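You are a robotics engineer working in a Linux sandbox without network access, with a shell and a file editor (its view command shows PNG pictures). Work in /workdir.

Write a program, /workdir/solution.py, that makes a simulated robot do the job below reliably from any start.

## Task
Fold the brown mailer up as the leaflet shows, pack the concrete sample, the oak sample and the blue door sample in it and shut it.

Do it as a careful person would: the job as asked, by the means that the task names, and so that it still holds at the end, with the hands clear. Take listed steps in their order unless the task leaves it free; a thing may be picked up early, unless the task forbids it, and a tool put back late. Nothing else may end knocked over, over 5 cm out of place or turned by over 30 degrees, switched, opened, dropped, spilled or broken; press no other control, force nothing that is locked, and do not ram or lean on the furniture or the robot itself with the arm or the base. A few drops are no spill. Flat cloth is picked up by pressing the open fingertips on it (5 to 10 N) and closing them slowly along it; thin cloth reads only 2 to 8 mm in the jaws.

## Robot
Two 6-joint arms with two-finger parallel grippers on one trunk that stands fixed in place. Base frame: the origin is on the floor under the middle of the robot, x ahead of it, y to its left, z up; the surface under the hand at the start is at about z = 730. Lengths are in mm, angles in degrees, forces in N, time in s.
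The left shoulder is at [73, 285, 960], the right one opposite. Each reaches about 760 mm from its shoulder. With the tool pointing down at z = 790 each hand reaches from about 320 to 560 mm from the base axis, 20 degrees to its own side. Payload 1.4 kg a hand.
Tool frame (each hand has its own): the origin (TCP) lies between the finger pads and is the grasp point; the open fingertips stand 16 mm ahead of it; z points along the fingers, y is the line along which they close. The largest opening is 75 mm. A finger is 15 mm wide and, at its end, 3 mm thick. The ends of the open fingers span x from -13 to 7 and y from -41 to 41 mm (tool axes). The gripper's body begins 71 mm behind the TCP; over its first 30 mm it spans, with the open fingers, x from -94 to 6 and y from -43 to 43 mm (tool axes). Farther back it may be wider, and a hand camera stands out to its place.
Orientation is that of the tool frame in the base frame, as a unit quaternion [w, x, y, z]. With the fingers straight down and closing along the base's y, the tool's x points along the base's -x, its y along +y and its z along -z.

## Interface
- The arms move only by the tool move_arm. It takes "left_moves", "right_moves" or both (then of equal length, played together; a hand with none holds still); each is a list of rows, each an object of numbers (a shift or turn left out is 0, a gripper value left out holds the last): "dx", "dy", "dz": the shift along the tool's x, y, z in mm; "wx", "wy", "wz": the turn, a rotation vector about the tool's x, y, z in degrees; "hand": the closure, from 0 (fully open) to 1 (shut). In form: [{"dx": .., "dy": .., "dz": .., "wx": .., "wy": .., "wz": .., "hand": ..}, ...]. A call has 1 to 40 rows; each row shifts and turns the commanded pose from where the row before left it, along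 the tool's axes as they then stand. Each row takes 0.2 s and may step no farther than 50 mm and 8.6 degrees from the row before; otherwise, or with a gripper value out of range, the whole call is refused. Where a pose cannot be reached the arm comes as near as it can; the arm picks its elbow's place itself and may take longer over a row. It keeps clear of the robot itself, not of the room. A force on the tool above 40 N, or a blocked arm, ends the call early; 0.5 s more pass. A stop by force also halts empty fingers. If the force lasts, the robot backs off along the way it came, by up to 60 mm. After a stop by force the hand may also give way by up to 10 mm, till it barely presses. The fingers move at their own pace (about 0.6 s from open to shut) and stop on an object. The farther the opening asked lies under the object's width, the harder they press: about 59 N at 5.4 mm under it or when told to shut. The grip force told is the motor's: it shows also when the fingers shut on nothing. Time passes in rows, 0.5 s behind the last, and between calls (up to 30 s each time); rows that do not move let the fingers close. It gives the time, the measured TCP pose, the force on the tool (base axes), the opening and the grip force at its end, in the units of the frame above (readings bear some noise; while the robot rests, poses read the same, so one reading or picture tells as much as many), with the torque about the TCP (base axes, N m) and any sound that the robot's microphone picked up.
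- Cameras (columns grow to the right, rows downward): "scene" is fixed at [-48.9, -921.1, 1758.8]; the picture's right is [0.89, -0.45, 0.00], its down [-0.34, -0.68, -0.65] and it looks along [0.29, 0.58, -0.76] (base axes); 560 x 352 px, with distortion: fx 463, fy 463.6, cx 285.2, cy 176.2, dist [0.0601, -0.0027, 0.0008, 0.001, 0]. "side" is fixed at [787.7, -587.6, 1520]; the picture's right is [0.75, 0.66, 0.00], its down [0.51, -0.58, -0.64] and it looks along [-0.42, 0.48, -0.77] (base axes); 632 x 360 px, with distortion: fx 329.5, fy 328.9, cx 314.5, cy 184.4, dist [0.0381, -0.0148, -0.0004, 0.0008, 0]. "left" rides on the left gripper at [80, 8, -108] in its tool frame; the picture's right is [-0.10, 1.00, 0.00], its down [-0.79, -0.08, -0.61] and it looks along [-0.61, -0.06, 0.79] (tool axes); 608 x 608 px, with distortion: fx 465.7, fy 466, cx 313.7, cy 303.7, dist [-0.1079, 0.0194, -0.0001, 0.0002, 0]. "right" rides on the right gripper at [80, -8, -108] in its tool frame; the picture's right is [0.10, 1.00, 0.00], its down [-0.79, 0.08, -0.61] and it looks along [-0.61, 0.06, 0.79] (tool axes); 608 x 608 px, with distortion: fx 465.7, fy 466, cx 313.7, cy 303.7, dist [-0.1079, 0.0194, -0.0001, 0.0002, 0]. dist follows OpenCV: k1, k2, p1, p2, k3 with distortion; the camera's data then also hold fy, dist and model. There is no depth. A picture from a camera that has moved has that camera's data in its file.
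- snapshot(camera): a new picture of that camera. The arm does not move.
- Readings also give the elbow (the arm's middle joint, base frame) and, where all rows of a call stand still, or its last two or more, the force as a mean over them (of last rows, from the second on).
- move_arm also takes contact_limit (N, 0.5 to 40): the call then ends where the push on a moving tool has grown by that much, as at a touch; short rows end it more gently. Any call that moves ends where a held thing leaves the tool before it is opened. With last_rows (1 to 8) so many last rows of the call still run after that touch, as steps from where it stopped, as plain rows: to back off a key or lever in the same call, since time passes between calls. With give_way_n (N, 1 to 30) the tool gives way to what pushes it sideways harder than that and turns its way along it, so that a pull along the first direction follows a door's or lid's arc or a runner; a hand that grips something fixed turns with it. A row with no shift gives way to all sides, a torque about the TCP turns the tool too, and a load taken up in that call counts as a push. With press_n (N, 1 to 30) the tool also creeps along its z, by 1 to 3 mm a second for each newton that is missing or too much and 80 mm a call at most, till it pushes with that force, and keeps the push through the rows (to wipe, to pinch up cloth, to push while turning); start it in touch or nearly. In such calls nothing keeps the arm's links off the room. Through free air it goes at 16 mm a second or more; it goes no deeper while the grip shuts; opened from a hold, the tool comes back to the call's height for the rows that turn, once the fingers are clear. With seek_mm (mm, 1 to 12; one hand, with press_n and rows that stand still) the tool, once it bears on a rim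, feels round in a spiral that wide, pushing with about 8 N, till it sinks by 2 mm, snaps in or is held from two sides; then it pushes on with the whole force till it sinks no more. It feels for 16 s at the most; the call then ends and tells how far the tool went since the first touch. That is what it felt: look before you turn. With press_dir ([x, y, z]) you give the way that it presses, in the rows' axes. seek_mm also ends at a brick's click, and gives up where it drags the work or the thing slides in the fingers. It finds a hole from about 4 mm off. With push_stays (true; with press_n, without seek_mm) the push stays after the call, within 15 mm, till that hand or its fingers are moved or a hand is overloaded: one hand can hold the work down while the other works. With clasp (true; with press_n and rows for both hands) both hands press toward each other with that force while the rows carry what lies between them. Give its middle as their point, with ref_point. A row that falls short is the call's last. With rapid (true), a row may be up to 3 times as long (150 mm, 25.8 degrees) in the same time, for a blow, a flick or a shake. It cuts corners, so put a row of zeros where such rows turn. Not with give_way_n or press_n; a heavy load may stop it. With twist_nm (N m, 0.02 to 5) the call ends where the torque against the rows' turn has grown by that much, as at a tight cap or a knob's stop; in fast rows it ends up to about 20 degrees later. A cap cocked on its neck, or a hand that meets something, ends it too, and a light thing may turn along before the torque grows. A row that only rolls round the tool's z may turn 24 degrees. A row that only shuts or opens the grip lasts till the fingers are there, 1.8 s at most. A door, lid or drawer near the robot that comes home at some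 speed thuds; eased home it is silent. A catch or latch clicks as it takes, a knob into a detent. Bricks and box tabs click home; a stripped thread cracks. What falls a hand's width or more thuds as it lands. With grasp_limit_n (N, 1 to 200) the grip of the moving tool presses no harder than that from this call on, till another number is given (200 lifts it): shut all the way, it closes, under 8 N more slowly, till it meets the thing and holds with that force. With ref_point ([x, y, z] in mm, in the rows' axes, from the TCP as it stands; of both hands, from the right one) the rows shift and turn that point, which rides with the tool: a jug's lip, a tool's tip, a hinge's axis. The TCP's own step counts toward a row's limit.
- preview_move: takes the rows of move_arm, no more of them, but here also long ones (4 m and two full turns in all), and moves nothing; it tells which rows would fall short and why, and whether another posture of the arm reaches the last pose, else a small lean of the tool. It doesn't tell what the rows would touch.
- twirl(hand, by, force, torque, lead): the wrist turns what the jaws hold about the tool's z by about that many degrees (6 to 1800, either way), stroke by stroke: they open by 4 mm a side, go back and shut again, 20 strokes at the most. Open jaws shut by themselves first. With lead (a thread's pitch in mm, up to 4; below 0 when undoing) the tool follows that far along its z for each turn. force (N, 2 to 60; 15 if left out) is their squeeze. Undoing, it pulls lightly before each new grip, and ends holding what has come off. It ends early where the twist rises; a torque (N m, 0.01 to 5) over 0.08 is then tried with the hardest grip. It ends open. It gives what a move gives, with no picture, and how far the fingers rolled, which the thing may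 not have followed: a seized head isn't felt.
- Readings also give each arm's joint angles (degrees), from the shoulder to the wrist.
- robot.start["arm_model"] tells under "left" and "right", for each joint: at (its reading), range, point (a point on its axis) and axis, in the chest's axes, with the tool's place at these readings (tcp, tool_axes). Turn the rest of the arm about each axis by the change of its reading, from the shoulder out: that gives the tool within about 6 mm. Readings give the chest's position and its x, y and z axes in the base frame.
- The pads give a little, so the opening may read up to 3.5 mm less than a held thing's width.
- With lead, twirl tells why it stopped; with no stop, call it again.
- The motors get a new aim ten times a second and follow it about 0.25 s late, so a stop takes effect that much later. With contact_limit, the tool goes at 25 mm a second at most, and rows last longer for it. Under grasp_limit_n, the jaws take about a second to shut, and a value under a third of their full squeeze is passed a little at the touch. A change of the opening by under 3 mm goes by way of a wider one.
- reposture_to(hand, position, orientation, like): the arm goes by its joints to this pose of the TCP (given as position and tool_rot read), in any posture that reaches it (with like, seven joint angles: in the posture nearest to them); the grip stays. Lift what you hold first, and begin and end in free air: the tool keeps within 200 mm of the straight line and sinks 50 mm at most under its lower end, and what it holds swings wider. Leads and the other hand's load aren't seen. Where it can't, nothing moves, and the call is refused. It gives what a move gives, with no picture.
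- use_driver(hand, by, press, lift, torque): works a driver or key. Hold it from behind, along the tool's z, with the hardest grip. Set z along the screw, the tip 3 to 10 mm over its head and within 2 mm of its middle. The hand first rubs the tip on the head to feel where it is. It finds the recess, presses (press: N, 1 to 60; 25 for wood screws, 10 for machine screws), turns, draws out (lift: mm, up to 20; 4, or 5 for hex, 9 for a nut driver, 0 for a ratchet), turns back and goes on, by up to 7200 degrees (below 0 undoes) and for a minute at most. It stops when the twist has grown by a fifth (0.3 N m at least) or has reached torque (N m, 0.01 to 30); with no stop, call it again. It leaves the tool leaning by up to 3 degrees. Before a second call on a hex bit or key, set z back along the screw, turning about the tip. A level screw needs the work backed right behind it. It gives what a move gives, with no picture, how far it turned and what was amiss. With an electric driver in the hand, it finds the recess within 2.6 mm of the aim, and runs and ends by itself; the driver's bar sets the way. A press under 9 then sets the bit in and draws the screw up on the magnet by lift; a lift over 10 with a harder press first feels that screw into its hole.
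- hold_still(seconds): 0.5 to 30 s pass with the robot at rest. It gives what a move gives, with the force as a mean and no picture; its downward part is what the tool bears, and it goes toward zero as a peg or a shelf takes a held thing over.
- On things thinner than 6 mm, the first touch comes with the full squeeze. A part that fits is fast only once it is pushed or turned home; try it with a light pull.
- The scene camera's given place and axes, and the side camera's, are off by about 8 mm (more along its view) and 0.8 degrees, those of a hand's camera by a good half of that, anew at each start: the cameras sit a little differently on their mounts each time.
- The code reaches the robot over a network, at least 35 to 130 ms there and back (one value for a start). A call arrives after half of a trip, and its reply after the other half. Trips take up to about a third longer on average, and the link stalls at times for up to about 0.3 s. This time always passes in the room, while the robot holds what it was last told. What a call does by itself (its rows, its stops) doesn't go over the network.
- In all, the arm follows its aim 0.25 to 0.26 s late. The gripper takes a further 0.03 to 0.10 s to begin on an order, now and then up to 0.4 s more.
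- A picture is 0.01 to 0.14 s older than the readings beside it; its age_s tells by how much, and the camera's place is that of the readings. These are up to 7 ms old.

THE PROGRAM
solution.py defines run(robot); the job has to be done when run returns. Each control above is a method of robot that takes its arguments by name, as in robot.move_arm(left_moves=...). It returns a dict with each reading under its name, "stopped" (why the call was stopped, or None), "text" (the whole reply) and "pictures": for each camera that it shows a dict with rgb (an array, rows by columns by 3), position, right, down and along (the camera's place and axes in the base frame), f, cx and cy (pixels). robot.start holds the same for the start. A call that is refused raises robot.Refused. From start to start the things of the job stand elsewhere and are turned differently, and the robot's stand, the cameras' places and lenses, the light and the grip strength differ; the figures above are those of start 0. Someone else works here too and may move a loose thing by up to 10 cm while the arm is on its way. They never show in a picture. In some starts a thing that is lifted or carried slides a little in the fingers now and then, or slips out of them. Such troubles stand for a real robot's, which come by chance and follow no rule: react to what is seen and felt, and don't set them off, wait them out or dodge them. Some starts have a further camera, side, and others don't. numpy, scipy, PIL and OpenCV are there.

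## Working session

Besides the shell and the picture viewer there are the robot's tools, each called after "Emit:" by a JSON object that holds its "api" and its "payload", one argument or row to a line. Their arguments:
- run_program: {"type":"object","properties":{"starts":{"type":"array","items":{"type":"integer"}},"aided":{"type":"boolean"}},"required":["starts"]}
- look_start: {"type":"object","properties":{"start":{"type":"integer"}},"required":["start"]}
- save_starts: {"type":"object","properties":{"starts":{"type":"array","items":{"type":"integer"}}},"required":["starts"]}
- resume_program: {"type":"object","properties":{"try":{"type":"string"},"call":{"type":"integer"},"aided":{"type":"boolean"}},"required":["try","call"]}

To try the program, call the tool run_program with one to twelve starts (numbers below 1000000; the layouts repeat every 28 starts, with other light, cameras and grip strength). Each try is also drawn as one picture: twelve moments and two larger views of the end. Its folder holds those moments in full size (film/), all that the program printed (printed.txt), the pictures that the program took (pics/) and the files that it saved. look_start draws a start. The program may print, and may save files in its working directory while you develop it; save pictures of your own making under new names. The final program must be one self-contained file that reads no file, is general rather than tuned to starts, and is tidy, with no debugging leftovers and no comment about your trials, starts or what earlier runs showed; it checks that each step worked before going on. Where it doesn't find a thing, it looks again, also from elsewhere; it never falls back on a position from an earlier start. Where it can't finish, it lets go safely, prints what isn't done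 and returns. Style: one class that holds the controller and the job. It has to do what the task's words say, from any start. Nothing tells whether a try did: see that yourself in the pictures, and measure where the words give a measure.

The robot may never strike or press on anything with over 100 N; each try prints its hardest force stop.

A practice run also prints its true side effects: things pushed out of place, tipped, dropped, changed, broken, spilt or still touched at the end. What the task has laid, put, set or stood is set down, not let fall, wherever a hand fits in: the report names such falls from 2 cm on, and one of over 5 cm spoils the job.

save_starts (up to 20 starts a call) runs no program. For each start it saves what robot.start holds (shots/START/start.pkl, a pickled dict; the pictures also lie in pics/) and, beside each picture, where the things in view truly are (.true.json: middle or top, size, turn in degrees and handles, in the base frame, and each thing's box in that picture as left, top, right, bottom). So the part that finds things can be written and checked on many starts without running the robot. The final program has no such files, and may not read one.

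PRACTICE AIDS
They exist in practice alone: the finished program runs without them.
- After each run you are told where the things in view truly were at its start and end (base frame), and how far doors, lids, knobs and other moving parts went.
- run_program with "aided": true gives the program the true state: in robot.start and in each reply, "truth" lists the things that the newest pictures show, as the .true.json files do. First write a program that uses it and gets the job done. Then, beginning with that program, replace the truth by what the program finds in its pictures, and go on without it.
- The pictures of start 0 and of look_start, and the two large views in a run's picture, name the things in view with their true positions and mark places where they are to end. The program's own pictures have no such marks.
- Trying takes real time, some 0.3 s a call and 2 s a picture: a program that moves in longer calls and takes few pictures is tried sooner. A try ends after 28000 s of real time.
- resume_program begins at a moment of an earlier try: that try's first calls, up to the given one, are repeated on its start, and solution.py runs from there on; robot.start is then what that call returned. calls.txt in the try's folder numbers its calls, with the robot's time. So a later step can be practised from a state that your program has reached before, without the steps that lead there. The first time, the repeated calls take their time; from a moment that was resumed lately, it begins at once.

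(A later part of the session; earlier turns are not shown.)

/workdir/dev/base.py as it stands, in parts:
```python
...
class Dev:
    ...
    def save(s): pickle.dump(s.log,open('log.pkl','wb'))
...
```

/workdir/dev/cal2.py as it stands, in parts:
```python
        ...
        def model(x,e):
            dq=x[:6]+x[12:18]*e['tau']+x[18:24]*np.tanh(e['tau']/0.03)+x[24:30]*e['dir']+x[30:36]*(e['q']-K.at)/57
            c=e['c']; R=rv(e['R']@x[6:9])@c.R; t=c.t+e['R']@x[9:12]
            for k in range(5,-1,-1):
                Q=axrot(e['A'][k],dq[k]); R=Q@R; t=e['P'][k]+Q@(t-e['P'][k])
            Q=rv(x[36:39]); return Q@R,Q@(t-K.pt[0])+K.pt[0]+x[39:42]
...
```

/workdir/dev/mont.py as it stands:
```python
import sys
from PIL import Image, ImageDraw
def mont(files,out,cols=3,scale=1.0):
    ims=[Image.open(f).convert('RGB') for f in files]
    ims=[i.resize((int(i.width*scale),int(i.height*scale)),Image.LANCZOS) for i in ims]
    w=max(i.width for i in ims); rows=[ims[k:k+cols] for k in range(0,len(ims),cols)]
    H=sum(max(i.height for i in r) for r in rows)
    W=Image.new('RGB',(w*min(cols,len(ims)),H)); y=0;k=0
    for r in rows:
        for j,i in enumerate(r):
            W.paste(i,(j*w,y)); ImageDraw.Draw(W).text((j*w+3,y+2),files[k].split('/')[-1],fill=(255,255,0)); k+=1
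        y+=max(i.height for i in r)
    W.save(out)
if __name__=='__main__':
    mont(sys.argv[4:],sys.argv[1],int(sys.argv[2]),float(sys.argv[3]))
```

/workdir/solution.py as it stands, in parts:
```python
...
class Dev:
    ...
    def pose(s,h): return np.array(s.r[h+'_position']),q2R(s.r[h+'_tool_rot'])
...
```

```bash
cd /workdir/dev; cat > core.py <<'E'
import numpy as np
import cv2
from scipy.ndimage import gaussian_filter, map_coordinates
from scipy.spatial.transform import Rotation

HANDS = ("left", "right")
JOINTS = [0, 1, 3, 4, 5, 6]
TABLE = 730.0
CARD = 3.0
TIP = np.array([0.0, 0.0, 16.0])
EX, EY, EZ = np.eye(3)


def unit(v):
    v = np.asarray(v, float)
    return v / np.linalg.norm(v)


def rot(axis, degrees):
    x, y, z = axis
    k = np.array([[0, -z, y], [z, 0, -x], [-y, x, 0]])
    a = np.radians(degrees)
    return np.eye(3) + np.sin(a) * k + (1 - np.cos(a)) * (k @ k)


def from_rotvec(v):
    angle = np.linalg.norm(v)
    return rot(np.asarray(v) / angle, angle) if angle > 1e-12 else np.eye(3)


def to_rotvec(m):
    v = np.array([m[2, 1] - m[1, 2], m[0, 2] - m[2, 0], m[1, 0] - m[0, 1]]) / 2
    s, c = np.linalg.norm(v), (np.trace(m) - 1) / 2
    if c < -0.9:
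        return np.degrees(Rotation.from_matrix(m).as_rotvec())
    return np.degrees(v * (np.arctan2(s, c) / s if s > 1e-12 else 1.0))


def from_quat(q):
    return Rotation.from_quat([q[1], q[2], q[3], q[0]]).as_matrix()


def nearest_rotation(m):
    u, _, v = np.linalg.svd(m)
    return u @ v


def tool_axes(z, x):
    """The tool orientation whose fingers point along z, with the camera's side toward x."""
    z = unit(z)
    x = unit(np.asarray(x, float) - z * np.dot(x, z))
    return np.column_stack([x, np.cross(z, x), z])


def cross(a, b):
    return np.stack([a[..., 1] * b[..., 2] - a[..., 2] * b[..., 1],
                     a[..., 2] * b[..., 0] - a[..., 0] * b[..., 2],
                     a[..., 0] * b[..., 1] - a[..., 1] * b[..., 0]], -1)


# Errors of an arm: joint zeros (6), camera turn and shift (3, 3), base turn and shift (3, 3),
# joint give per N m of weight (6).
ERROR_MEAN = np.r_[np.zeros(18), 0, 0.035, 0.015, 0.3, 0.45, 0.1]
ERROR_SPREAD = np.r_[0.6, 0.8, 0.7, 1.3, 1.3, 3.0, [0.4] * 3, [3.5] * 3, 0.5, 1.0, 0.1, [3.0] * 3,
                     0.001, 0.015, 0.02, 0.15, 0.25, 0.1]
PLAY = np.array([0, 0, 0, 0.11, 0.1, 0.05])
LINK_KG = np.array([1.3, 0.9, 0.45, 0.4, 0.65])


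def make_arm(model, chest):
    axes = np.array(model["axis"])[JOINTS]
    return dict(at=np.array(model["at"])[JOINTS], range=np.array(model["range"])[JOINTS],
                point=np.array(model["point"])[JOINTS] + chest,
                axis=axes / np.linalg.norm(axes, axis=1)[:, None],
                tcp=np.array(model["tcp"]) + chest,
                tool=nearest_rotation(np.array(model["tool_axes"]).T), error=ERROR_MEAN.copy())


def forward(arm, q):
    """TCP, tool axes, joint points and joint axes as the motors would read them."""
    turn, shift = np.eye(3), np.zeros(3)
    points, axes = np.empty((6, 3)), np.empty((6, 3))
    for k in range(6):
        points[k], axes[k] = turn @ arm["point"][k] + shift, turn @ arm["axis"][k]
        turn = turn @ rot(arm["axis"][k], q[k] - arm["at"][k])
        shift = points[k] - turn @ arm["point"][k]
    return turn @ arm["tcp"] + shift, turn @ arm["tool"], points, axes


def weight_torque(tcp, tool, points, axes):
    centres = np.vstack([(points[1:4] + points[2:5]) / 2, points[5], tcp + tool @ [-40, 0, -95]])
    torque = np.zeros(6)
    for k, (kg, centre) in enumerate(zip(LINK_KG, centres)):
        arm, axis = centre - points[:k + 2], axes[:k + 2]
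        torque[:k + 2] -= 9.81e-3 * kg * (axis[:, 0] * arm[:, 1] - axis[:, 1] * arm[:, 0])
    return torque


def true_forward(arm, q, error=None):
    """As forward, but where the arm really is."""
    e = arm["error"] if error is None else error
    torque = weight_torque(*forward(arm, q))
    tcp, tool, points, axes = forward(arm, q + e[:6] + e[18:24] * torque + PLAY * np.tanh(torque / 0.03))
    turn = from_rotvec(e[12:15])
    shift = arm["point"][0] + e[15:18] - turn @ arm["point"][0]
    return turn @ tcp + shift, turn @ tool, points @ turn.T + shift, axes @ turn.T


def inverse(arm, tcp, tool, seed, model=true_forward, steps=40):
    """Joint readings that bring the tool to a pose, and what is left over in mm."""
    q = np.array(seed, float)
    low, high = arm["range"][:, 0] + 1.5, arm["range"][:, 1] - 1.5
    for _ in range(steps):
        at, axes_now, points, axes = model(arm, q)
        miss = np.r_[tcp - at, 120 * np.radians(to_rotvec(tool @ axes_now.T))]
        if np.linalg.norm(miss) < 0.05:
            break
        jac = np.vstack([cross(axes, at - points).T, 120 * axes.T])
        pull = jac.T @ miss
        jac[:, ((q <= low) & (pull < 0)) | ((q >= high) & (pull > 0))] = 0
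        step = np.degrees(np.linalg.solve(jac.T @ jac + 30 * np.eye(6), jac.T @ miss))
        if np.abs(step).max() < 0.002:
            break
        q = np.clip(q + step * min(1, 25 / np.abs(step).max()), low, high)
    return q, np.linalg.norm(miss)


def make_camera(picture):
    return dict(rgb=picture.get("rgb"), at=np.array(picture["position"], float),
                axes=nearest_rotation(np.column_stack([picture["right"], picture["down"], picture["along"]])),
                f=np.array([picture["f"], picture.get("fy", picture["f"])]),
                c=np.array([picture["cx"], picture["cy"]]),
                dist=np.array(picture.get("dist", np.zeros(5)), float))


def project(cam, points):
    local = (np.asarray(points, float) - cam["at"]) @ cam["axes"]
    depth = np.maximum(local[..., 2], 1e-3)
    x, y = local[..., 0] / depth, local[..., 1] / depth
    k1, k2, p1, p2, k3 = cam["dist"]
    r2 = np.minimum(x * x + y * y, 1.8)
    gain = 1 + r2 * (k1 + r2 * (k2 + r2 * k3))
    return np.stack([x * gain + 2 * p1 * x * y + p2 * (r2 + 2 * x * x),
                     y * gain + p1 * (r2 + 2 * y * y) + 2 * p2 * x * y], -1) * cam["f"] + cam["c"]


def rays(cam, pixels):
    k = np.array([[cam["f"][0], 0, cam["c"][0]], [0, cam["f"][1], cam["c"][1]], [0, 0, 1]])
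    flat = cv2.undistortPoints(np.asarray(pixels, float).reshape(-1, 1, 2), k, cam["dist"]).reshape(-1, 2)
    return np.c_[flat, np.ones(len(flat))] @ cam["axes"].T


def on_level(cam, pixels, z):
    ray = rays(cam, pixels)
    return cam["at"] + ray * ((z - cam["at"][2]) / ray[:, 2])[:, None]


def moved(cam, x, about=None):
    turn = from_rotvec(x[:3])
    about = cam["at"] if about is None else about
    return dict(cam, axes=turn @ cam["axes"], at=about + turn @ (cam["at"] - about) + x[3:6])
E
python3 - <<'E'
from PIL import Image
W=Image.new('RGB',(1824,1700))
for i,f in enumerate(('006','015')):
    W.paste(Image.open(f'/workdir/runs/003_start0/pics/{f}_right.png').crop((0,220,608,503)).resize((1824,849),Image.LANCZOS).point(lambda v:min(255,int(255*(v/255)**0.6))),(0,i*850))
W.save('/tmp/a.png')
E
```

```text
(no output)
```

View /tmp/a.png

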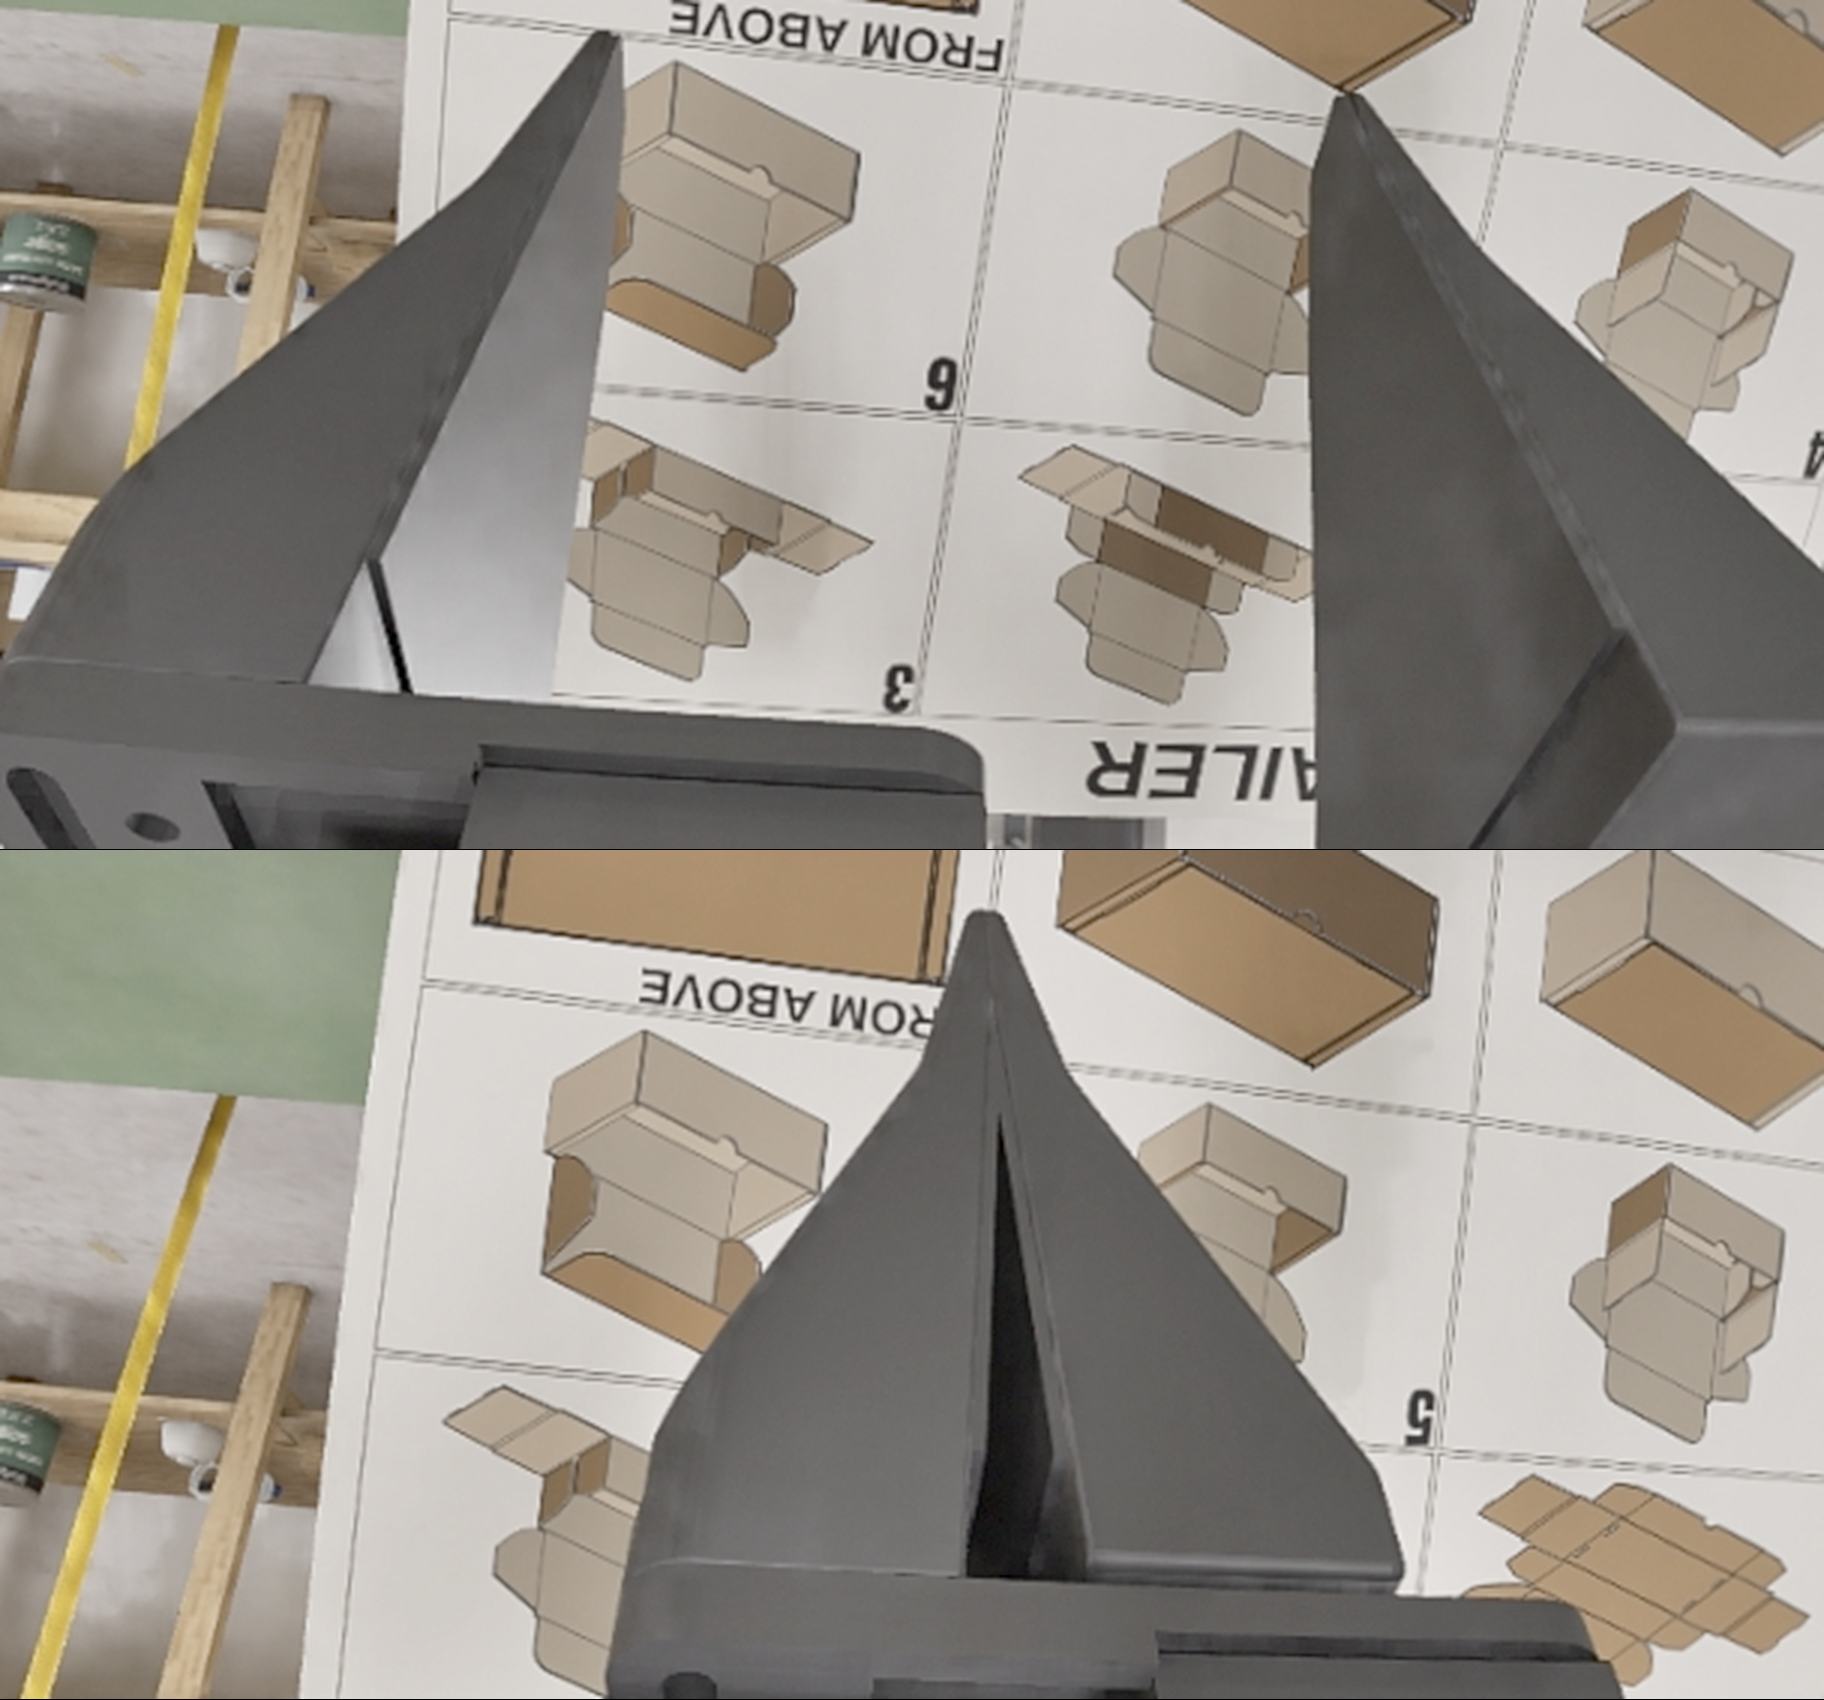

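```bash
cd /workdir/dev; python3 - <<'E'
from core import *
np.set_printoptions(suppress=True,precision=1)
cam=make_camera(dict(position=[80,-8,-108],right=[0.0998,0.995,0],down=[-0.787,0.079,-0.612],along=[-0.609,0.061,0.791],f=465.7,fy=466,cx=313.7,cy=303.7,dist=[-0.1079,0.0194,-0.0001,0.0002,0]))
f=lambda p:rays(cam,[[(p[0]+.5)/3-.5,(p[1]+.5)/3-.5+220]])[0]
for n,a,b,sg in (('tipL',(603,31),(972,61),-1),('tipR',(1358,94),(998,62),1),('kinkL',(475,183),(922,220),-1),('kinkR',(1482,256),(1068,218),1),('shoulder',(105,492),(668,565),-1),('baseout',(5,660),(640,712),-1),('baseinR',(1675,722),(1088,702),1),('padend',(1622,630),(1052,600),1),('bar',(925,728),(1560,752),-1)):
    A=np.c_[f(a),-f(b)]; d=np.array([0,37.5*sg,0]); s=np.linalg.lstsq(A,d,rcond=None)[0]; print(n,cam['at']+s[1]*f(b),np.linalg.norm(A@s-d).round(1))
for p in ((622,60),(623,115),(600,350),(555,690)):
    r=f(p); print(cam['at']+r*(-37.5+8)/r[1])
for p in ((1335,100),(1312,180),(1314,500),(1316,840),(1622,630),(1480,840)):
    r=f(p); print(cam['at']+r*(37.5+8)/r[1])
E
```

```text
tipL [ 9.1  2.2 16.4] 0.1
tipR [10.1  4.7 14.8] 0.1
kinkL [ 10.4  -2.7 -13.5] 0.1
kinkR [ 10.2   9.9 -11.1] 0.3
shoulder [  7.7 -18.6 -49.5] 1.6
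baseout [  9.1 -18.4 -61.6] 0.3
baseinR [ 10.3   7.7 -59.7] 0.1
padend [ 11.9   5.6 -53.7] 0.1
bar [ 12.2  35.3 -63.2] 0.1
[ -5.9 -37.5  35.8]
[-13.1 -37.5  35. ]
[-33.7 -37.5  15.4]
[-54.5 -37.5 -17.9]
[12.9 37.5  8.6]
[ 3.6 37.5  8.1]
[-15.9  37.5 -17.6]
[-33.7  37.5 -43. ]
[ 19.3  37.5 -59.7]
[ -4.3  37.5 -59.6]
```

```bash
cd /workdir/dev; cat > model.py <<'E'


# The blank, in its own frame: x from the floor's middle toward the lid, y to the left, z up from the table.
# Each panel: parent, a point on its crease, the crease's axis, and its outline while flat.
HINGE_Z = CARD / 2


def blank_panels():
    def both(half):
        return half + [(x, -y) for x, y in reversed(half)]

    panels = {
        "floor": (None, (0, 0), None, both([(-61.5, 103.4), (61.5, 103.4)])),
        "front": ("floor", (-61.5, 0), EY, both([(-123.3, 1), (-126.5, 7.8), (-134.2, 11), (-134.2, 100),
                                                 (-61.5, 100)])),
        "back": ("floor", (61.5, 0), -EY, both([(61.5, 100), (134.3, 100)])),
        "lid": ("back", (134.3, 0), -EY, both([(134.3, 92.5), (254, 92.5)])),
        "tuck": ("lid", (254, 0), -EY, both([(254, 87.2), (296, 87.2), (308, 84), (316.5, 75.5), (319.7, 64)])),
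    }
    ear = [(64.5, 100), (64.5, 152.4), (68.2, 156.4), (116.8, 156.4), (129.8, 131.9), (131.8, 100)]
    for side, s in (("left", 1), ("right", -1)):
        for name, parent, y, outline in (
                ("front ear", "front", 100, [(-x, y) for x, y in reversed(ear)]),
                ("back ear", "back", 100, ear),
                ("outer", "floor", 103.4, [(-62.6, 103.4), (-62.6, 176.2), (62.6, 176.2), (62.6, 103.4)]),
                ("top", side + " outer", 176.3, [(-58.6, 176.3), (-58.4, 183.3), (58.4, 183.3), (58.6, 176.3)]),
                ("inner", side + " top", 183.3, [(-58.4, 183.3), (-55.7, 252.9), (55.7, 252.9), (58.4, 183.3)]),
                ("wing", "lid", 92.5, [(136.5, 92.5), (137, 100.4), (148.8, 122.9), (165, 139.9), (186.5, 155.4),
                                       (224.3, 155.4), (246, 92.5)])):
            panels[side + " " + name] = (parent, (0, s * y), s * EX, [(x, s * y) for x, y in outline][::s])
    return {name: dict(parent=parent, point=np.array([*point, HINGE_Z]), axis=axis, outline=np.array(outline, float))
            for name, (parent, point, axis, outline) in panels.items()}


PANELS = blank_panels()


def panel_frames(angles):
    """Turn and shift of each panel, in the blank's frame, for these crease angles."""
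    frames = {}
    for name, panel in PANELS.items():
        if panel["parent"] is None:
            frames[name] = np.eye(3), np.zeros(3)
        else:
            turn, shift = frames[panel["parent"]]
            fold = turn @ rot(panel["axis"], angles.get(name, 0.0))
            frames[name] = fold, turn @ panel["point"] + shift - fold @ panel["point"]
    return frames


def box_frame(pose):
    return rot(EZ, pose[2]), np.array([pose[0], pose[1], TABLE])


def flat_rim():
    """Points on the flat blank's outline, with their outward normals."""
    points, normals = [], []
    for panel in PANELS.values():
        outline = panel["outline"]
        for a, b in zip(outline, np.roll(outline, -1, 0)):
            length = np.linalg.norm(b - a)
            if length < 9:
                continue
            along = (b - a) / length
            normal = np.array([-along[1], along[0]])
            for point in a + along * np.linspace(2.5, length - 2.5, max(int(length / 4), 1))[:, None]:
                beyond = tuple(point + 5 * normal)
                covered = any(cv2.pointPolygonTest(p["outline"].astype(np.float32), beyond, True) > -1.5
                              for p in PANELS.values())
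                if not covered and not (abs(point[1]) > 250 and 18 < abs(point[0]) < 47):
                    points.append([*point, CARD])
                    normals.append([*normal, 0])
    return np.array(points), np.array(normals)


def brownness(rgb):
    f = rgb.astype(np.float32)
    return (f[..., 0] - f[..., 1]) / (f[..., 0] + f[..., 1] + 30)


def find_edges(cam, points, tangents, outward, reach):
    """Where the picture passes from card to mat near each point: pixel, normal and whether it was found."""
    if "brown" not in cam:
        cam["brown"] = gaussian_filter(brownness(cam["rgb"]), 0.7)
        cam["red"] = gaussian_filter(cam["rgb"][..., 0].astype(np.float32) - 0.75 * cam["rgb"][..., 1], 0.6)
    pixel = project(cam, points)
    along = project(cam, points + tangents) - pixel
    normal = np.c_[-along[:, 1], along[:, 0]]
    normal /= np.maximum(np.linalg.norm(normal, axis=1), 1e-9)[:, None]
    normal *= np.where(((project(cam, points + outward) - pixel) * normal).sum(1) < 0, -1, 1)[:, None]
    offsets = np.arange(-reach - 4, reach + 4.01, 0.5)
    line = pixel[:, None] + normal[:, None] * offsets[None, :, None]
    brown, red = (map_coordinates(cam[k], [line[..., 1], line[..., 0]], order=1, cval=np.nan)
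                  for k in ("brown", "red"))
    drop = red[:, 6:-10] - red[:, 10:-6]
    drop = np.where((brown[:, :-16] > 0.04) & (brown[:, 16:] < 0) & np.isfinite(drop), drop, 0)
    offsets = offsets[8:-8]
    best = np.argmax(drop * np.exp(-0.5 * (offsets / reach) ** 2), 1)
    rows = np.arange(len(best))
    found = (drop[rows, best] > 5) & (best > 0) & (best < len(offsets) - 1)
    best = np.clip(best, 1, len(offsets) - 2)
    before, peak, after = drop[rows, best - 1], drop[rows, best], drop[rows, best + 1]
    fine = np.clip(0.5 * (before - after) / np.minimum(before - 2 * peak + after, -1e-6), -0.5, 0.5)
    return pixel + normal * (offsets[best] + 0.5 * fine)[:, None], normal, found


def jacobian(function, x, step=0.01):
    value = function(x)
    return value, np.column_stack([(function(x + d) - value) / step for d in np.eye(len(x)) * step])


def place_camera(cam, pose, reaches, spread=(4.0, 20.0)):
    """Fit a camera's place to the flat blank lying at a pose. Gives the camera, its information and the match."""
    turn, shift = box_frame(pose)
    points, normals = RIM[0] @ turn.T + shift, RIM[1] @ turn.T
    tangents = cross(normals, EZ)
    find_edges(cam, points[:1], tangents[:1], normals[:1], 1)
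    x = np.zeros(6)
    for reach in reaches:
        target, normal, found = find_edges(moved(cam, x), points, tangents, normals, reach)
        if found.sum() < 20:
            return cam, None, 0
        scale = max(reach / 5, 0.5)
        prior = np.diag(np.repeat(1 / np.array(spread) ** 2, 3)) * 4 * scale ** 2

        def miss(x):
            return ((project(moved(cam, x), points[found]) - target[found]) * normal[found]).sum(1)

        for _ in range(4):
            error, jac = jacobian(miss, x)
            weight = 1 / (1 + (error / scale) ** 2)
            information = jac.T @ (jac * weight[:, None])
            x = x - np.linalg.solve(information + prior, jac.T @ (weight * error) + prior @ x)
    return moved(cam, x), information, int((np.abs(miss(x)) < 1).sum())


RIM = flat_rim()
E
cat > ctl.py <<'E'


class Controller:
    def __init__(self, robot):
        self.robot = robot
        self.now = dict(robot.start)
        chest = np.array(robot.start["chest position"])
        self.arms = {h: make_arm(robot.start["arm_model"][h], chest) for h in HANDS}
        self.command = {h: self.read_pose(h) for h in HANDS}
        self.aim = {h: self.joints(h) for h in HANDS}
        self.sights = []
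        self.poses = []
        self.box = None

    # ---- readings
    def joints(self, hand):
        return np.array(self.now[hand + "_joint angles"])[JOINTS]

    def read_pose(self, hand):
        return np.array(self.now[hand + "_position"], float), from_quat(self.now[hand + "_tool_rot"])

    def correction(self, hand, q, error=None):
        read, read_axes = forward(self.arms[hand], q)[:2]
        true, true_axes = true_forward(self.arms[hand], q, error)[:2]
        turn = true_axes @ read_axes.T
        return turn, true - turn @ read, read_axes

    def true_pose(self, hand):
        turn, shift, _ = self.correction(hand, self.joints(hand))
        tcp, tool = self.read_pose(hand)
        return turn @ tcp + shift, turn @ tool

    def true_camera(self, hand, q, cam, error=None):
        e = self.arms[hand]["error"] if error is None else error
        turn, shift, tool = self.correction(hand, q, e)
        return dict(cam, at=turn @ (cam["at"] + tool @ e[9:12]) + shift,
                    axes=turn @ from_rotvec(tool @ e[6:9]) @ cam["axes"])

    def picture(self, camera):
        return make_camera(self.robot.snapshot(camera=camera)["pictures"][camera])

    # ---- motion
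    def play(self, paths, grips=None, **options):
        """Send one row for each joint posture in the paths."""
        count = max(len(path) for path in paths.values())
        for first in range(0, count, 40):
            rows = {}
            for hand, path in paths.items():
                rows[hand] = []
                for i in range(first, min(first + 40, count)):
                    self.aim[hand] = path[min(i, len(path) - 1)]
                    tcp, tool = forward(self.arms[hand], self.aim[hand])[:2]
                    last, last_tool = self.command[hand]
                    step = np.r_[last_tool.T @ (tcp - last), to_rotvec(last_tool.T @ tool)]
                    row = dict(zip(("dx", "dy", "dz", "wx", "wy", "wz"), map(float, step)))
                    if grips and grips.get(hand) is not None:
                        grip = np.atleast_1d(grips[hand])
                        row["hand"] = float(grip[min(i, len(grip) - 1)])
                    rows[hand].append(row)
                    self.command[hand] = tcp, tool
            reply = self.robot.move_arm(**{h + "_moves": r for h, r in rows.items()}, **options)
            self.now.update(reply)
            if reply["stopped"]:
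                for hand in paths:
                    self.command[hand] = self.read_pose(hand)
                    self.aim[hand] = self.joints(hand)
                return False
        return True

    def joint_path(self, hand, goal, start=None, step=40.0, turn=7.5):
        arm = self.arms[hand]
        start = self.aim[hand] if start is None else start
        poses = [forward(arm, start + (goal - start) * u)[:2] for u in np.linspace(0, 1, 9)]
        need = max(max(np.linalg.norm(a[0] - b[0]) / step, np.linalg.norm(to_rotvec(a[1].T @ b[1])) / turn)
                   for a, b in zip(poses, poses[1:]))
        return [start + (goal - start) * u for u in np.linspace(0, 1, int(8 * need) + 2)[1:]]

    def solve(self, hand, tip, tool, seed=None):
        return inverse(self.arms[hand], tip - tool @ TIP, tool, self.aim[hand] if seed is None else seed)

    def tip_path(self, hand, way, step=30.0, turn=7.0):
        """Joint postures that carry the fingertips straight through these poses."""
        q = self.aim[hand]
        tcp, tool = true_forward(self.arms[hand], q)[:2]
        tip, path = tcp + tool @ TIP, []
        for next_tip, next_tool in way:
            spin = to_rotvec(tool.T @ next_tool)
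            count = int(max(np.linalg.norm(next_tip - tip) / step, np.linalg.norm(spin) / turn) * 0.999) + 1
            for u in np.arange(1, count + 1) / count:
                goal, miss = self.solve(hand, tip + (next_tip - tip) * u, tool @ from_rotvec(spin * u), q)
                if miss > 3:
                    print("MISS", hand, np.round(tip + (next_tip - tip) * u), round(miss, 1), np.round(goal))
                path += self.joint_path(hand, goal, q, 48.0, 8.3)
                q = goal
            tip, tool = next_tip, next_tool
        return path

    def synchronise(self, hand):
        """Make the commanded pose known exactly."""
        tcp, tool = forward(self.arms[hand], self.aim[hand])[:2]
        x, y, z, w = Rotation.from_matrix(tool).as_quat()
        self.now.update(self.robot.reposture_to(hand=hand, position=[float(v) for v in tcp],
                                                orientation=[float(w), float(x), float(y), float(z)],
                                                like=[float(v) for v in np.insert(self.aim[hand], 2, 0)]))
        self.command[hand] = tcp, tool

    # ---- calibration
    def sight(self, hand, reaches):
        cam, q = self.picture(hand), self.joints(hand)
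        seen, information, match = place_camera(self.true_camera(hand, q, cam), self.box, reaches)
        if match < 40:
            return False
        turn, shift = box_frame(self.box)
        both = np.kron(np.eye(2), turn)
        tcp, _, points, axes = forward(self.arms[hand], q)
        jitter = 0.06 * np.vstack([axes.T, np.radians(cross(axes, cam["at"] - points)).T])
        noise = 0.8 * np.linalg.inv(information + 1e-4 * np.eye(6)) + jitter @ jitter.T
        self.sights.append(dict(hand=hand, q=q, cam=dict(at=cam["at"], axes=cam["axes"]), pose=len(self.poses) - 1,
                                at=turn.T @ (seen["at"] - shift), axes=turn.T @ seen["axes"], match=match,
                                whiten=np.linalg.inv(np.linalg.cholesky(both.T @ noise @ both))))
        return True

    def calibrate(self):
        """Fit both arms' errors and the blank's poses to all sights so far."""
        x = np.r_[self.arms["left"]["error"], self.arms["right"]["error"], np.ravel(self.poses)]
        mean = np.r_[ERROR_MEAN, ERROR_MEAN, np.ravel(self.poses)]
        weight = 1 / np.r_[ERROR_SPREAD, ERROR_SPREAD, np.tile([50, 50, 20], len(self.poses))] ** 2
        for _ in range(2):
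            normal, pull = np.diag(weight), weight * (x - mean)
            for s in self.sights:
                used = np.r_[np.arange(24) + 24 * HANDS.index(s["hand"]), 48 + 3 * s["pose"] + np.arange(3)]

                def miss(y):
                    cam = self.true_camera(s["hand"], s["q"], s["cam"], y[:24])
                    turn, shift = box_frame(y[24:])
                    return s["whiten"] @ np.r_[to_rotvec(turn.T @ cam["axes"] @ s["axes"].T),
                                               turn.T @ (cam["at"] - shift) - s["at"]]

                error, jac = jacobian(miss, x[used])
                s["miss"] = np.linalg.norm(error)
                trust = min(1.0, 6 / s["miss"]) ** 2 if _ else 1.0
                normal[np.ix_(used, used)] += trust * jac.T @ jac
                pull[used] += trust * jac.T @ error
            x = x - np.linalg.solve(normal, pull)
        self.arms["left"]["error"], self.arms["right"]["error"] = x[:24], x[24:48]
        self.poses = list(x[48:].reshape(-1, 3))
        self.box = self.poses[-1].copy()
E
cat > devx.py <<'E'


import pickle, time, os
np.set_printoptions(suppress=True, linewidth=200, precision=1)
SHORT = {'front wall': 'front', 'back wall': 'back', 'lid': 'lid', 'tuck flap': 'tuck'}
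for _s in ('left', 'right'):
    for _a, _b in (('front ear', 'front ear'), ('back ear', 'back ear'), ('outer wall', 'outer'), ('wall top', 'top'), ('inner wall', 'inner'), ('lid wing', 'wing')):
        SHORT[_s + ' ' + _a] = _s + ' ' + _b
DOWN = tool_axes([0, 0, -1], [-1, 0, 0])
NOM = {'': (0, 0), ' back wall': (98, 0), ' front wall': (-98, 0), ' left back ear': (96.5, 127.7), ' right back ear': (96.5, -127.7), ' left front ear': (-96.6, 127.7), ' right front ear': (-96.6, -127.7), ' left inner wall': (0, 219.2), ' right inner wall': (0, -219.2), ' left outer wall': (0, 140), ' right outer wall': (0, -140), ' lid': (194.3, 0)}


class Dev(Controller):
    def tangles(s):
        return {SHORT[t['name'][13:]]: t['now'] for t in s.now.get('truth', []) if t['name'][13:] in SHORT}

    def tbox(s):
        for t in s.now.get('truth', []):
            if t['name'] == 'brown mailer': return np.array([t['centre'][0], t['centre'][1], (t['yaw'] + 270) % 360 - 180]), t['centre'][2], t['tilt']

    def picture(s, camera):
        r = s.robot.snapshot(camera=camera)
        if 'truth' in r: s.now['truth'] = r['truth']
        return make_camera(r['pictures'][camera])

    def tipb(s, h):
        tcp, tool = s.true_pose(h); R, t = box_frame(s.box); return R.T @ (tcp + tool @ TIP - t)

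    def rep(s, tag, h=None):
        o = [tag, 't%.0f' % s.now['time']]
        for h in ([h] if h else HANDS):
            tcp, tool = true_forward(s.arms[h], s.aim[h])[:2]; R, t = box_frame(s.box)
            o += [h[0], s.tipb(h), 'e', s.tipb(h) - R.T @ (tcp + tool @ TIP - t), 'F', R.T @ s.now[h + '_contact_force'], 'w', s.now[h + '_grip_width']]
        a = {k.replace('left', 'L').replace('right', 'R').replace(' ', ''): round(v) for k, v in s.tangles().items() if abs(v) > 0.7}
        tb = s.tbox()
        print(*o, ' '.join('%s=%d' % kv for kv in a.items()), *(() if tb is None else (tb[0] - s.box, tb[1], tb[2])), s.now.get('stopped') or '', *[l for l in s.now['text'].split('\n') if 'sound' in l or 'heard' in l or 'click' in l])

    def B(s, p, z, x):
        R, t = box_frame(s.box); return R @ np.array(p, float) + t, R @ tool_axes(z, x)

    def go(s, h, way, grip=None, step=30, turn=7, tag=None, **kw):
        way = [way] if isinstance(way, tuple) else way
        ok = s.play({h: s.tip_path(h, [s.B(*w) for w in way], step, turn)}, {h: grip}, **kw)
        if tag is not None: s.rep(tag, h)
        return ok

    def fly(s, h, w, grip=None, tag=None):
        tip, tool = s.B(*w); q, miss = s.solve(h, tip, tool, s.arms[h]['at'])
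        if miss > 2: print('FLY MISS', h, w, miss, q)
        s.play({h: s.joint_path(h, q)}, {h: grip})
        if tag is not None: s.rep(tag, h)

    def home(s, hands=HANDS, grip=1):
        s.play({h: s.joint_path(h, s.solve(h, np.array([290, 300 if h == 'left' else -300, 990.]), DOWN, s.arms[h]['at'])[0]) for h in hands}, {h: grip for h in hands})

    def wait(s, t):
        s.now.update(s.robot.hold_still(seconds=t))

    def devcal(s, n=7):
        s.box = s.tbox()[0]; s.poses = [s.box.copy()]; rng = np.random.default_rng(1)
        s.home()
        for h in HANDS: s.synchronise(h)
        for h, sg in (('right', -1), ('left', 1)):
            K = s.arms[h]; k = 0
            while k < n:
                p = np.array([rng.uniform(250, 520), rng.uniform(-380, 80) if h == 'right' else rng.uniform(-200, 150), rng.uniform(785, 900)])
                az = np.degrees(np.arctan2(p[1] - sg * 300, p[0] - 60))
                R = rot(EZ, az) @ rot(EY, -rng.uniform(-10, 45)) @ rot(EX, rng.uniform(-30, 30)) @ rot(EZ, -85 + 170 * k / (n - 1)) @ DOWN
                q, e1 = inverse(K, p, R, s.aim[h], forward)
                if e1 > .5 or (q < K['range'][:, 0] + 8).any() or (q > K['range'][:, 1] - 8).any() or q[2] < 20: continue
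                cam = p + R @ [80, 0, -108]; v = R @ unit([-.3, 0, .95]); hit = cam + v * (733 - cam[2]) / v[2]
                if v[2] > -.5 or np.linalg.norm(hit[:2] - s.box[:2] - [60, 0]) > 190 or cam[2] < 900 or cam[0] < 210: continue
                path = s.joint_path(h, q)
                if min(forward(K, w)[0][2] for w in path) < 775: continue
                s.play({h: path + [q]}); k += 1
                if s.sight(h, (50, 40, 25, 14, 8, 5, 3, 3)): s.calibrate()
            s.home([h])
        print('cal', s.box, s.tbox(), [(x['match'], round(x['miss'], 1)) for x in s.sights]); print(s.arms['left']['error']); print(s.arms['right']['error'])

    def dump(s, name):
        d = {k: v for k, v in s.__dict__.items() if k not in ('robot', 'now')}
        pickle.dump(d, open(name + '.pkl', 'wb'))
E
cat > e3.py <<'E'


def run(robot):
    d = Dev(robot); d.devcal(); d.dump('cal')
E
cat core.py model.py ctl.py devx.py e3.py > ../solution.py; python3 - <<'E'
import sys; sys.path.insert(0,'/workdir')
from solution import *
print(RIM[0].shape, np.mean([np.dot(n[:2],p[:2]-[40,0])>0 for p,n in zip(*RIM)]))
for n,p in PANELS.items(): print(n, cv2.contourArea(p['outline'].astype(np.float32),True))
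E
```

```text
(414, 3) 0.9710144927536232
floor -25436.40037536621
front -14367.079471797944
back -14560.000610351562
lid -22144.499435424805
tuck -11181.35140991211
left front ear -3548.1697735595517
left back ear -3548.1697735595517
left outer -9114.559204711928
left top -819.0
left inner -7941.359114685038
left wing -5103.934588851931
right front ear -3548.1697735595517
right back ear -3548.1697735595517
right outer -9114.559204711928
right top -819.0
right inner -7941.359114685038
right wing -5103.934588851931
```

Emit:
{"api": "run_program", "payload": {
  "starts": [1],
  "aided": true
}}

```text
start 1: the program ran to its end; ended at 53 s after 33 calls; force stops 0; side effects: none; picture: runs/005_start1/film.png
truly, at the start (base frame, mm): brown mailer middle [300.0, -241.0, 731.0], turned -83.0 degrees; concrete sample middle [301.0, 103.0, 738.0], turned 117.0 degrees; brown mailer inside top [304.0, -241.0, 733.0], turned -83.0 degrees; oak sample middle [421.0, 29.0, 738.0], turned 101.0 degrees; blue door sample middle [414.0, 224.0, 738.0], turned 171.0 degrees; brown mailer left inner wall middle [274.0, -24.0, 731.0], turned to 0.0 degrees (shut 90.0, open 0.0); brown mailer left wall top middle [278.0, -63.0, 731.0], turned to 0.0 degrees (shut 90.0, open 0.0); brown mailer left outer wall middle [283.0, -102.0, 731.0], turned to 0.0 degrees (shut 90.0, open 0.0); brown mailer back wall middle [398.0, -229.0, 731.0], turned to 0.0 degrees (shut 90.0, open 0.0); brown mailer left back ear middle [381.0, -103.0, 731.0], turned to 0.0 degrees (shut 90.0, open 0.0); brown mailer front wall middle [203.0, -253.0, 731.0], turned to -0.0 degrees (shut 90.0, open 0.0); brown mailer right outer wall middle [318.0, -380.0, 731.0], turned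 to 0.0 degrees (shut 90.0, open 0.0); brown mailer right back ear middle [412.0, -356.0, 731.0], turned to 0.0 degrees (shut 90.0, open 0.0); brown mailer right front ear middle [220.0, -380.0, 731.0], turned to 0.0 degrees (shut 90.0, open 0.0); brown mailer left lid wing middle [479.0, -99.0, 731.0], turned to 0.0 degrees (shut 90.0, open 0.0); brown mailer left front ear middle [189.0, -126.0, 731.0], turned to 0.0 degrees (shut 90.0, open 0.0)
truly, at the end (base frame, mm): brown mailer middle [300.0, -241.0, 731.0], turned -83.0 degrees; concrete sample middle [301.0, 103.0, 738.0], turned 117.0 degrees; brown mailer inside top [304.0, -241.0, 733.0], turned -83.0 degrees; oak sample middle [421.0, 29.0, 738.0], turned 101.0 degrees; blue door sample middle [414.0, 224.0, 738.0], turned 171.0 degrees; swivel spout middle [459.0, 387.0, 842.0], turned 50.0 degrees; spout bush middle [250.0, 325.0, 747.0], turned -90.0 degrees; soap pump middle [340.0, 425.0, 778.0], turned -90.0 degrees; spout trim ring middle [320.0, 325.0, 736.0], turned -90.0 degrees; soap pump flange middle [270.0, 425.0, 760.0], turned -90.0 degrees; brown mailer front wall middle [203.0, -253.0, 731.0], turned to -0.0 degrees (shut 90.0, open 0.0); soap nozzle middle [411.0, 311.0, 742.0], turned 80.0 degrees; brown mailer right outer wall middle [318.0, -380.0, 731.0], turned to 0.0 degrees (shut 90.0, open 0.0); brown mailer right front ear middle [220.0, -380.0, 731.0], turned to 0.0 degrees (shut 90.0, open 0.0); brown mailer right wall top middle [322.0, -420.0, 731.0], turned to 0.0 degrees (shut 90.0, open 0.0); brown mailer back wall middle [398.0, -229.0, 731.0], turned to 0.0 degrees (shut 90.0, open 0.0)
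truly, parts that move: brown mailer left inner wall turns from 90 (shut) to 0 (open) degrees: 0 at the start, 0 to 0 on the way, 0 at the end; brown mailer left wall top turns from 90 (shut) to 0 (open) degrees: 0 at the start, 0 to 0 on the way, 0 at the end; brown mailer left outer wall turns from 90 (shut) to 0 (open) degrees: 0 at the start, 0 to 0 on the way, 0 at the end; brown mailer back wall turns from 90 (shut) to 0 (open) degrees: 0 at the start, 0 to 0 on the way, 0 at the end; brown mailer left back ear turns from 90 (shut) to 0 (open) degrees: 0 at the start, 0 to 0 on the way, 0 at the end; brown mailer front wall turns from 90 (shut) to 0 (open) degrees: -0 at the start, -0 to -0 on the way, -0 at the end; brown mailer right outer wall turns from 90 (shut) to 0 (open) degrees: 0 at the start, 0 to 0 on the way, 0 at the end; brown mailer right back ear turns from 90 (shut) to 0 (open) degrees: 0 at the start, 0 to 0 on the way, 0 at the end
cal [ 311.5 -238.5    7.4] (array([ 300., -241.,    7.]), 731.0, 0) [(115, np.float64(1.0)), (113, np.float64(2.2)), (67, np.float64(2.9)), (137, np.float64(1.6)), (133, np.float64(2.0)), (197, np.float64(1.8)), (143, np.float64(2.0)), (66, np.float64(29.4)), (153, np.float64(18.1)), (134, np.float64(10.4)), (204, np.float64(8.7)), (177, np.float64(9.3)), (112, np.float64(9.8)), (121, np.float64(9.0))]
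[-0.2 -0.6  0.2 -0.4  2.5  1.8 -0.1 -0.   0.1  0.8 -3.5 -0.8  0.1  0.3  0.   3.3 -3.  -3.   0.   0.   0.   0.3  0.5  0.1]
[ 1.2 -0.3  0.1 -3.7  1.5 -3.9  0.4 -0.1  0.1  1.7 -5.2 -0.8  0.1 -0.4  0.  -3.3  3.   2.2  0.   0.   0.   0.2  0.7  0.1]
```

```bash
cd /workdir/runs/005_start1; ls . pics; python3 ../../dev/mont.py /tmp/a.png 5 0.6 $(ls pics/*.png | grep -v 000_)
```

```text
.:
cal.pkl
calls.txt
film
film.png
pics
printed.txt
solution.py

pics:
000_left.json
000_left.png
000_right.json
000_right.png
000_scene.json
000_scene.png
000_side.json
000_side.png
006_right.json
006_right.png
008_right.json
008_right.png
011_right.json
011_right.png
013_right.json
013_right.png
016_right.json
016_right.png
018_right.json
018_right.png
021_right.json
021_right.png
025_left.json
025_left.png
027_left.json
027_left.png
029_left.json
029_left.png
032_left.json
032_left.png
034_left.json
034_left.png
037_left.json
037_left.png
039_left.json
039_left.png
```

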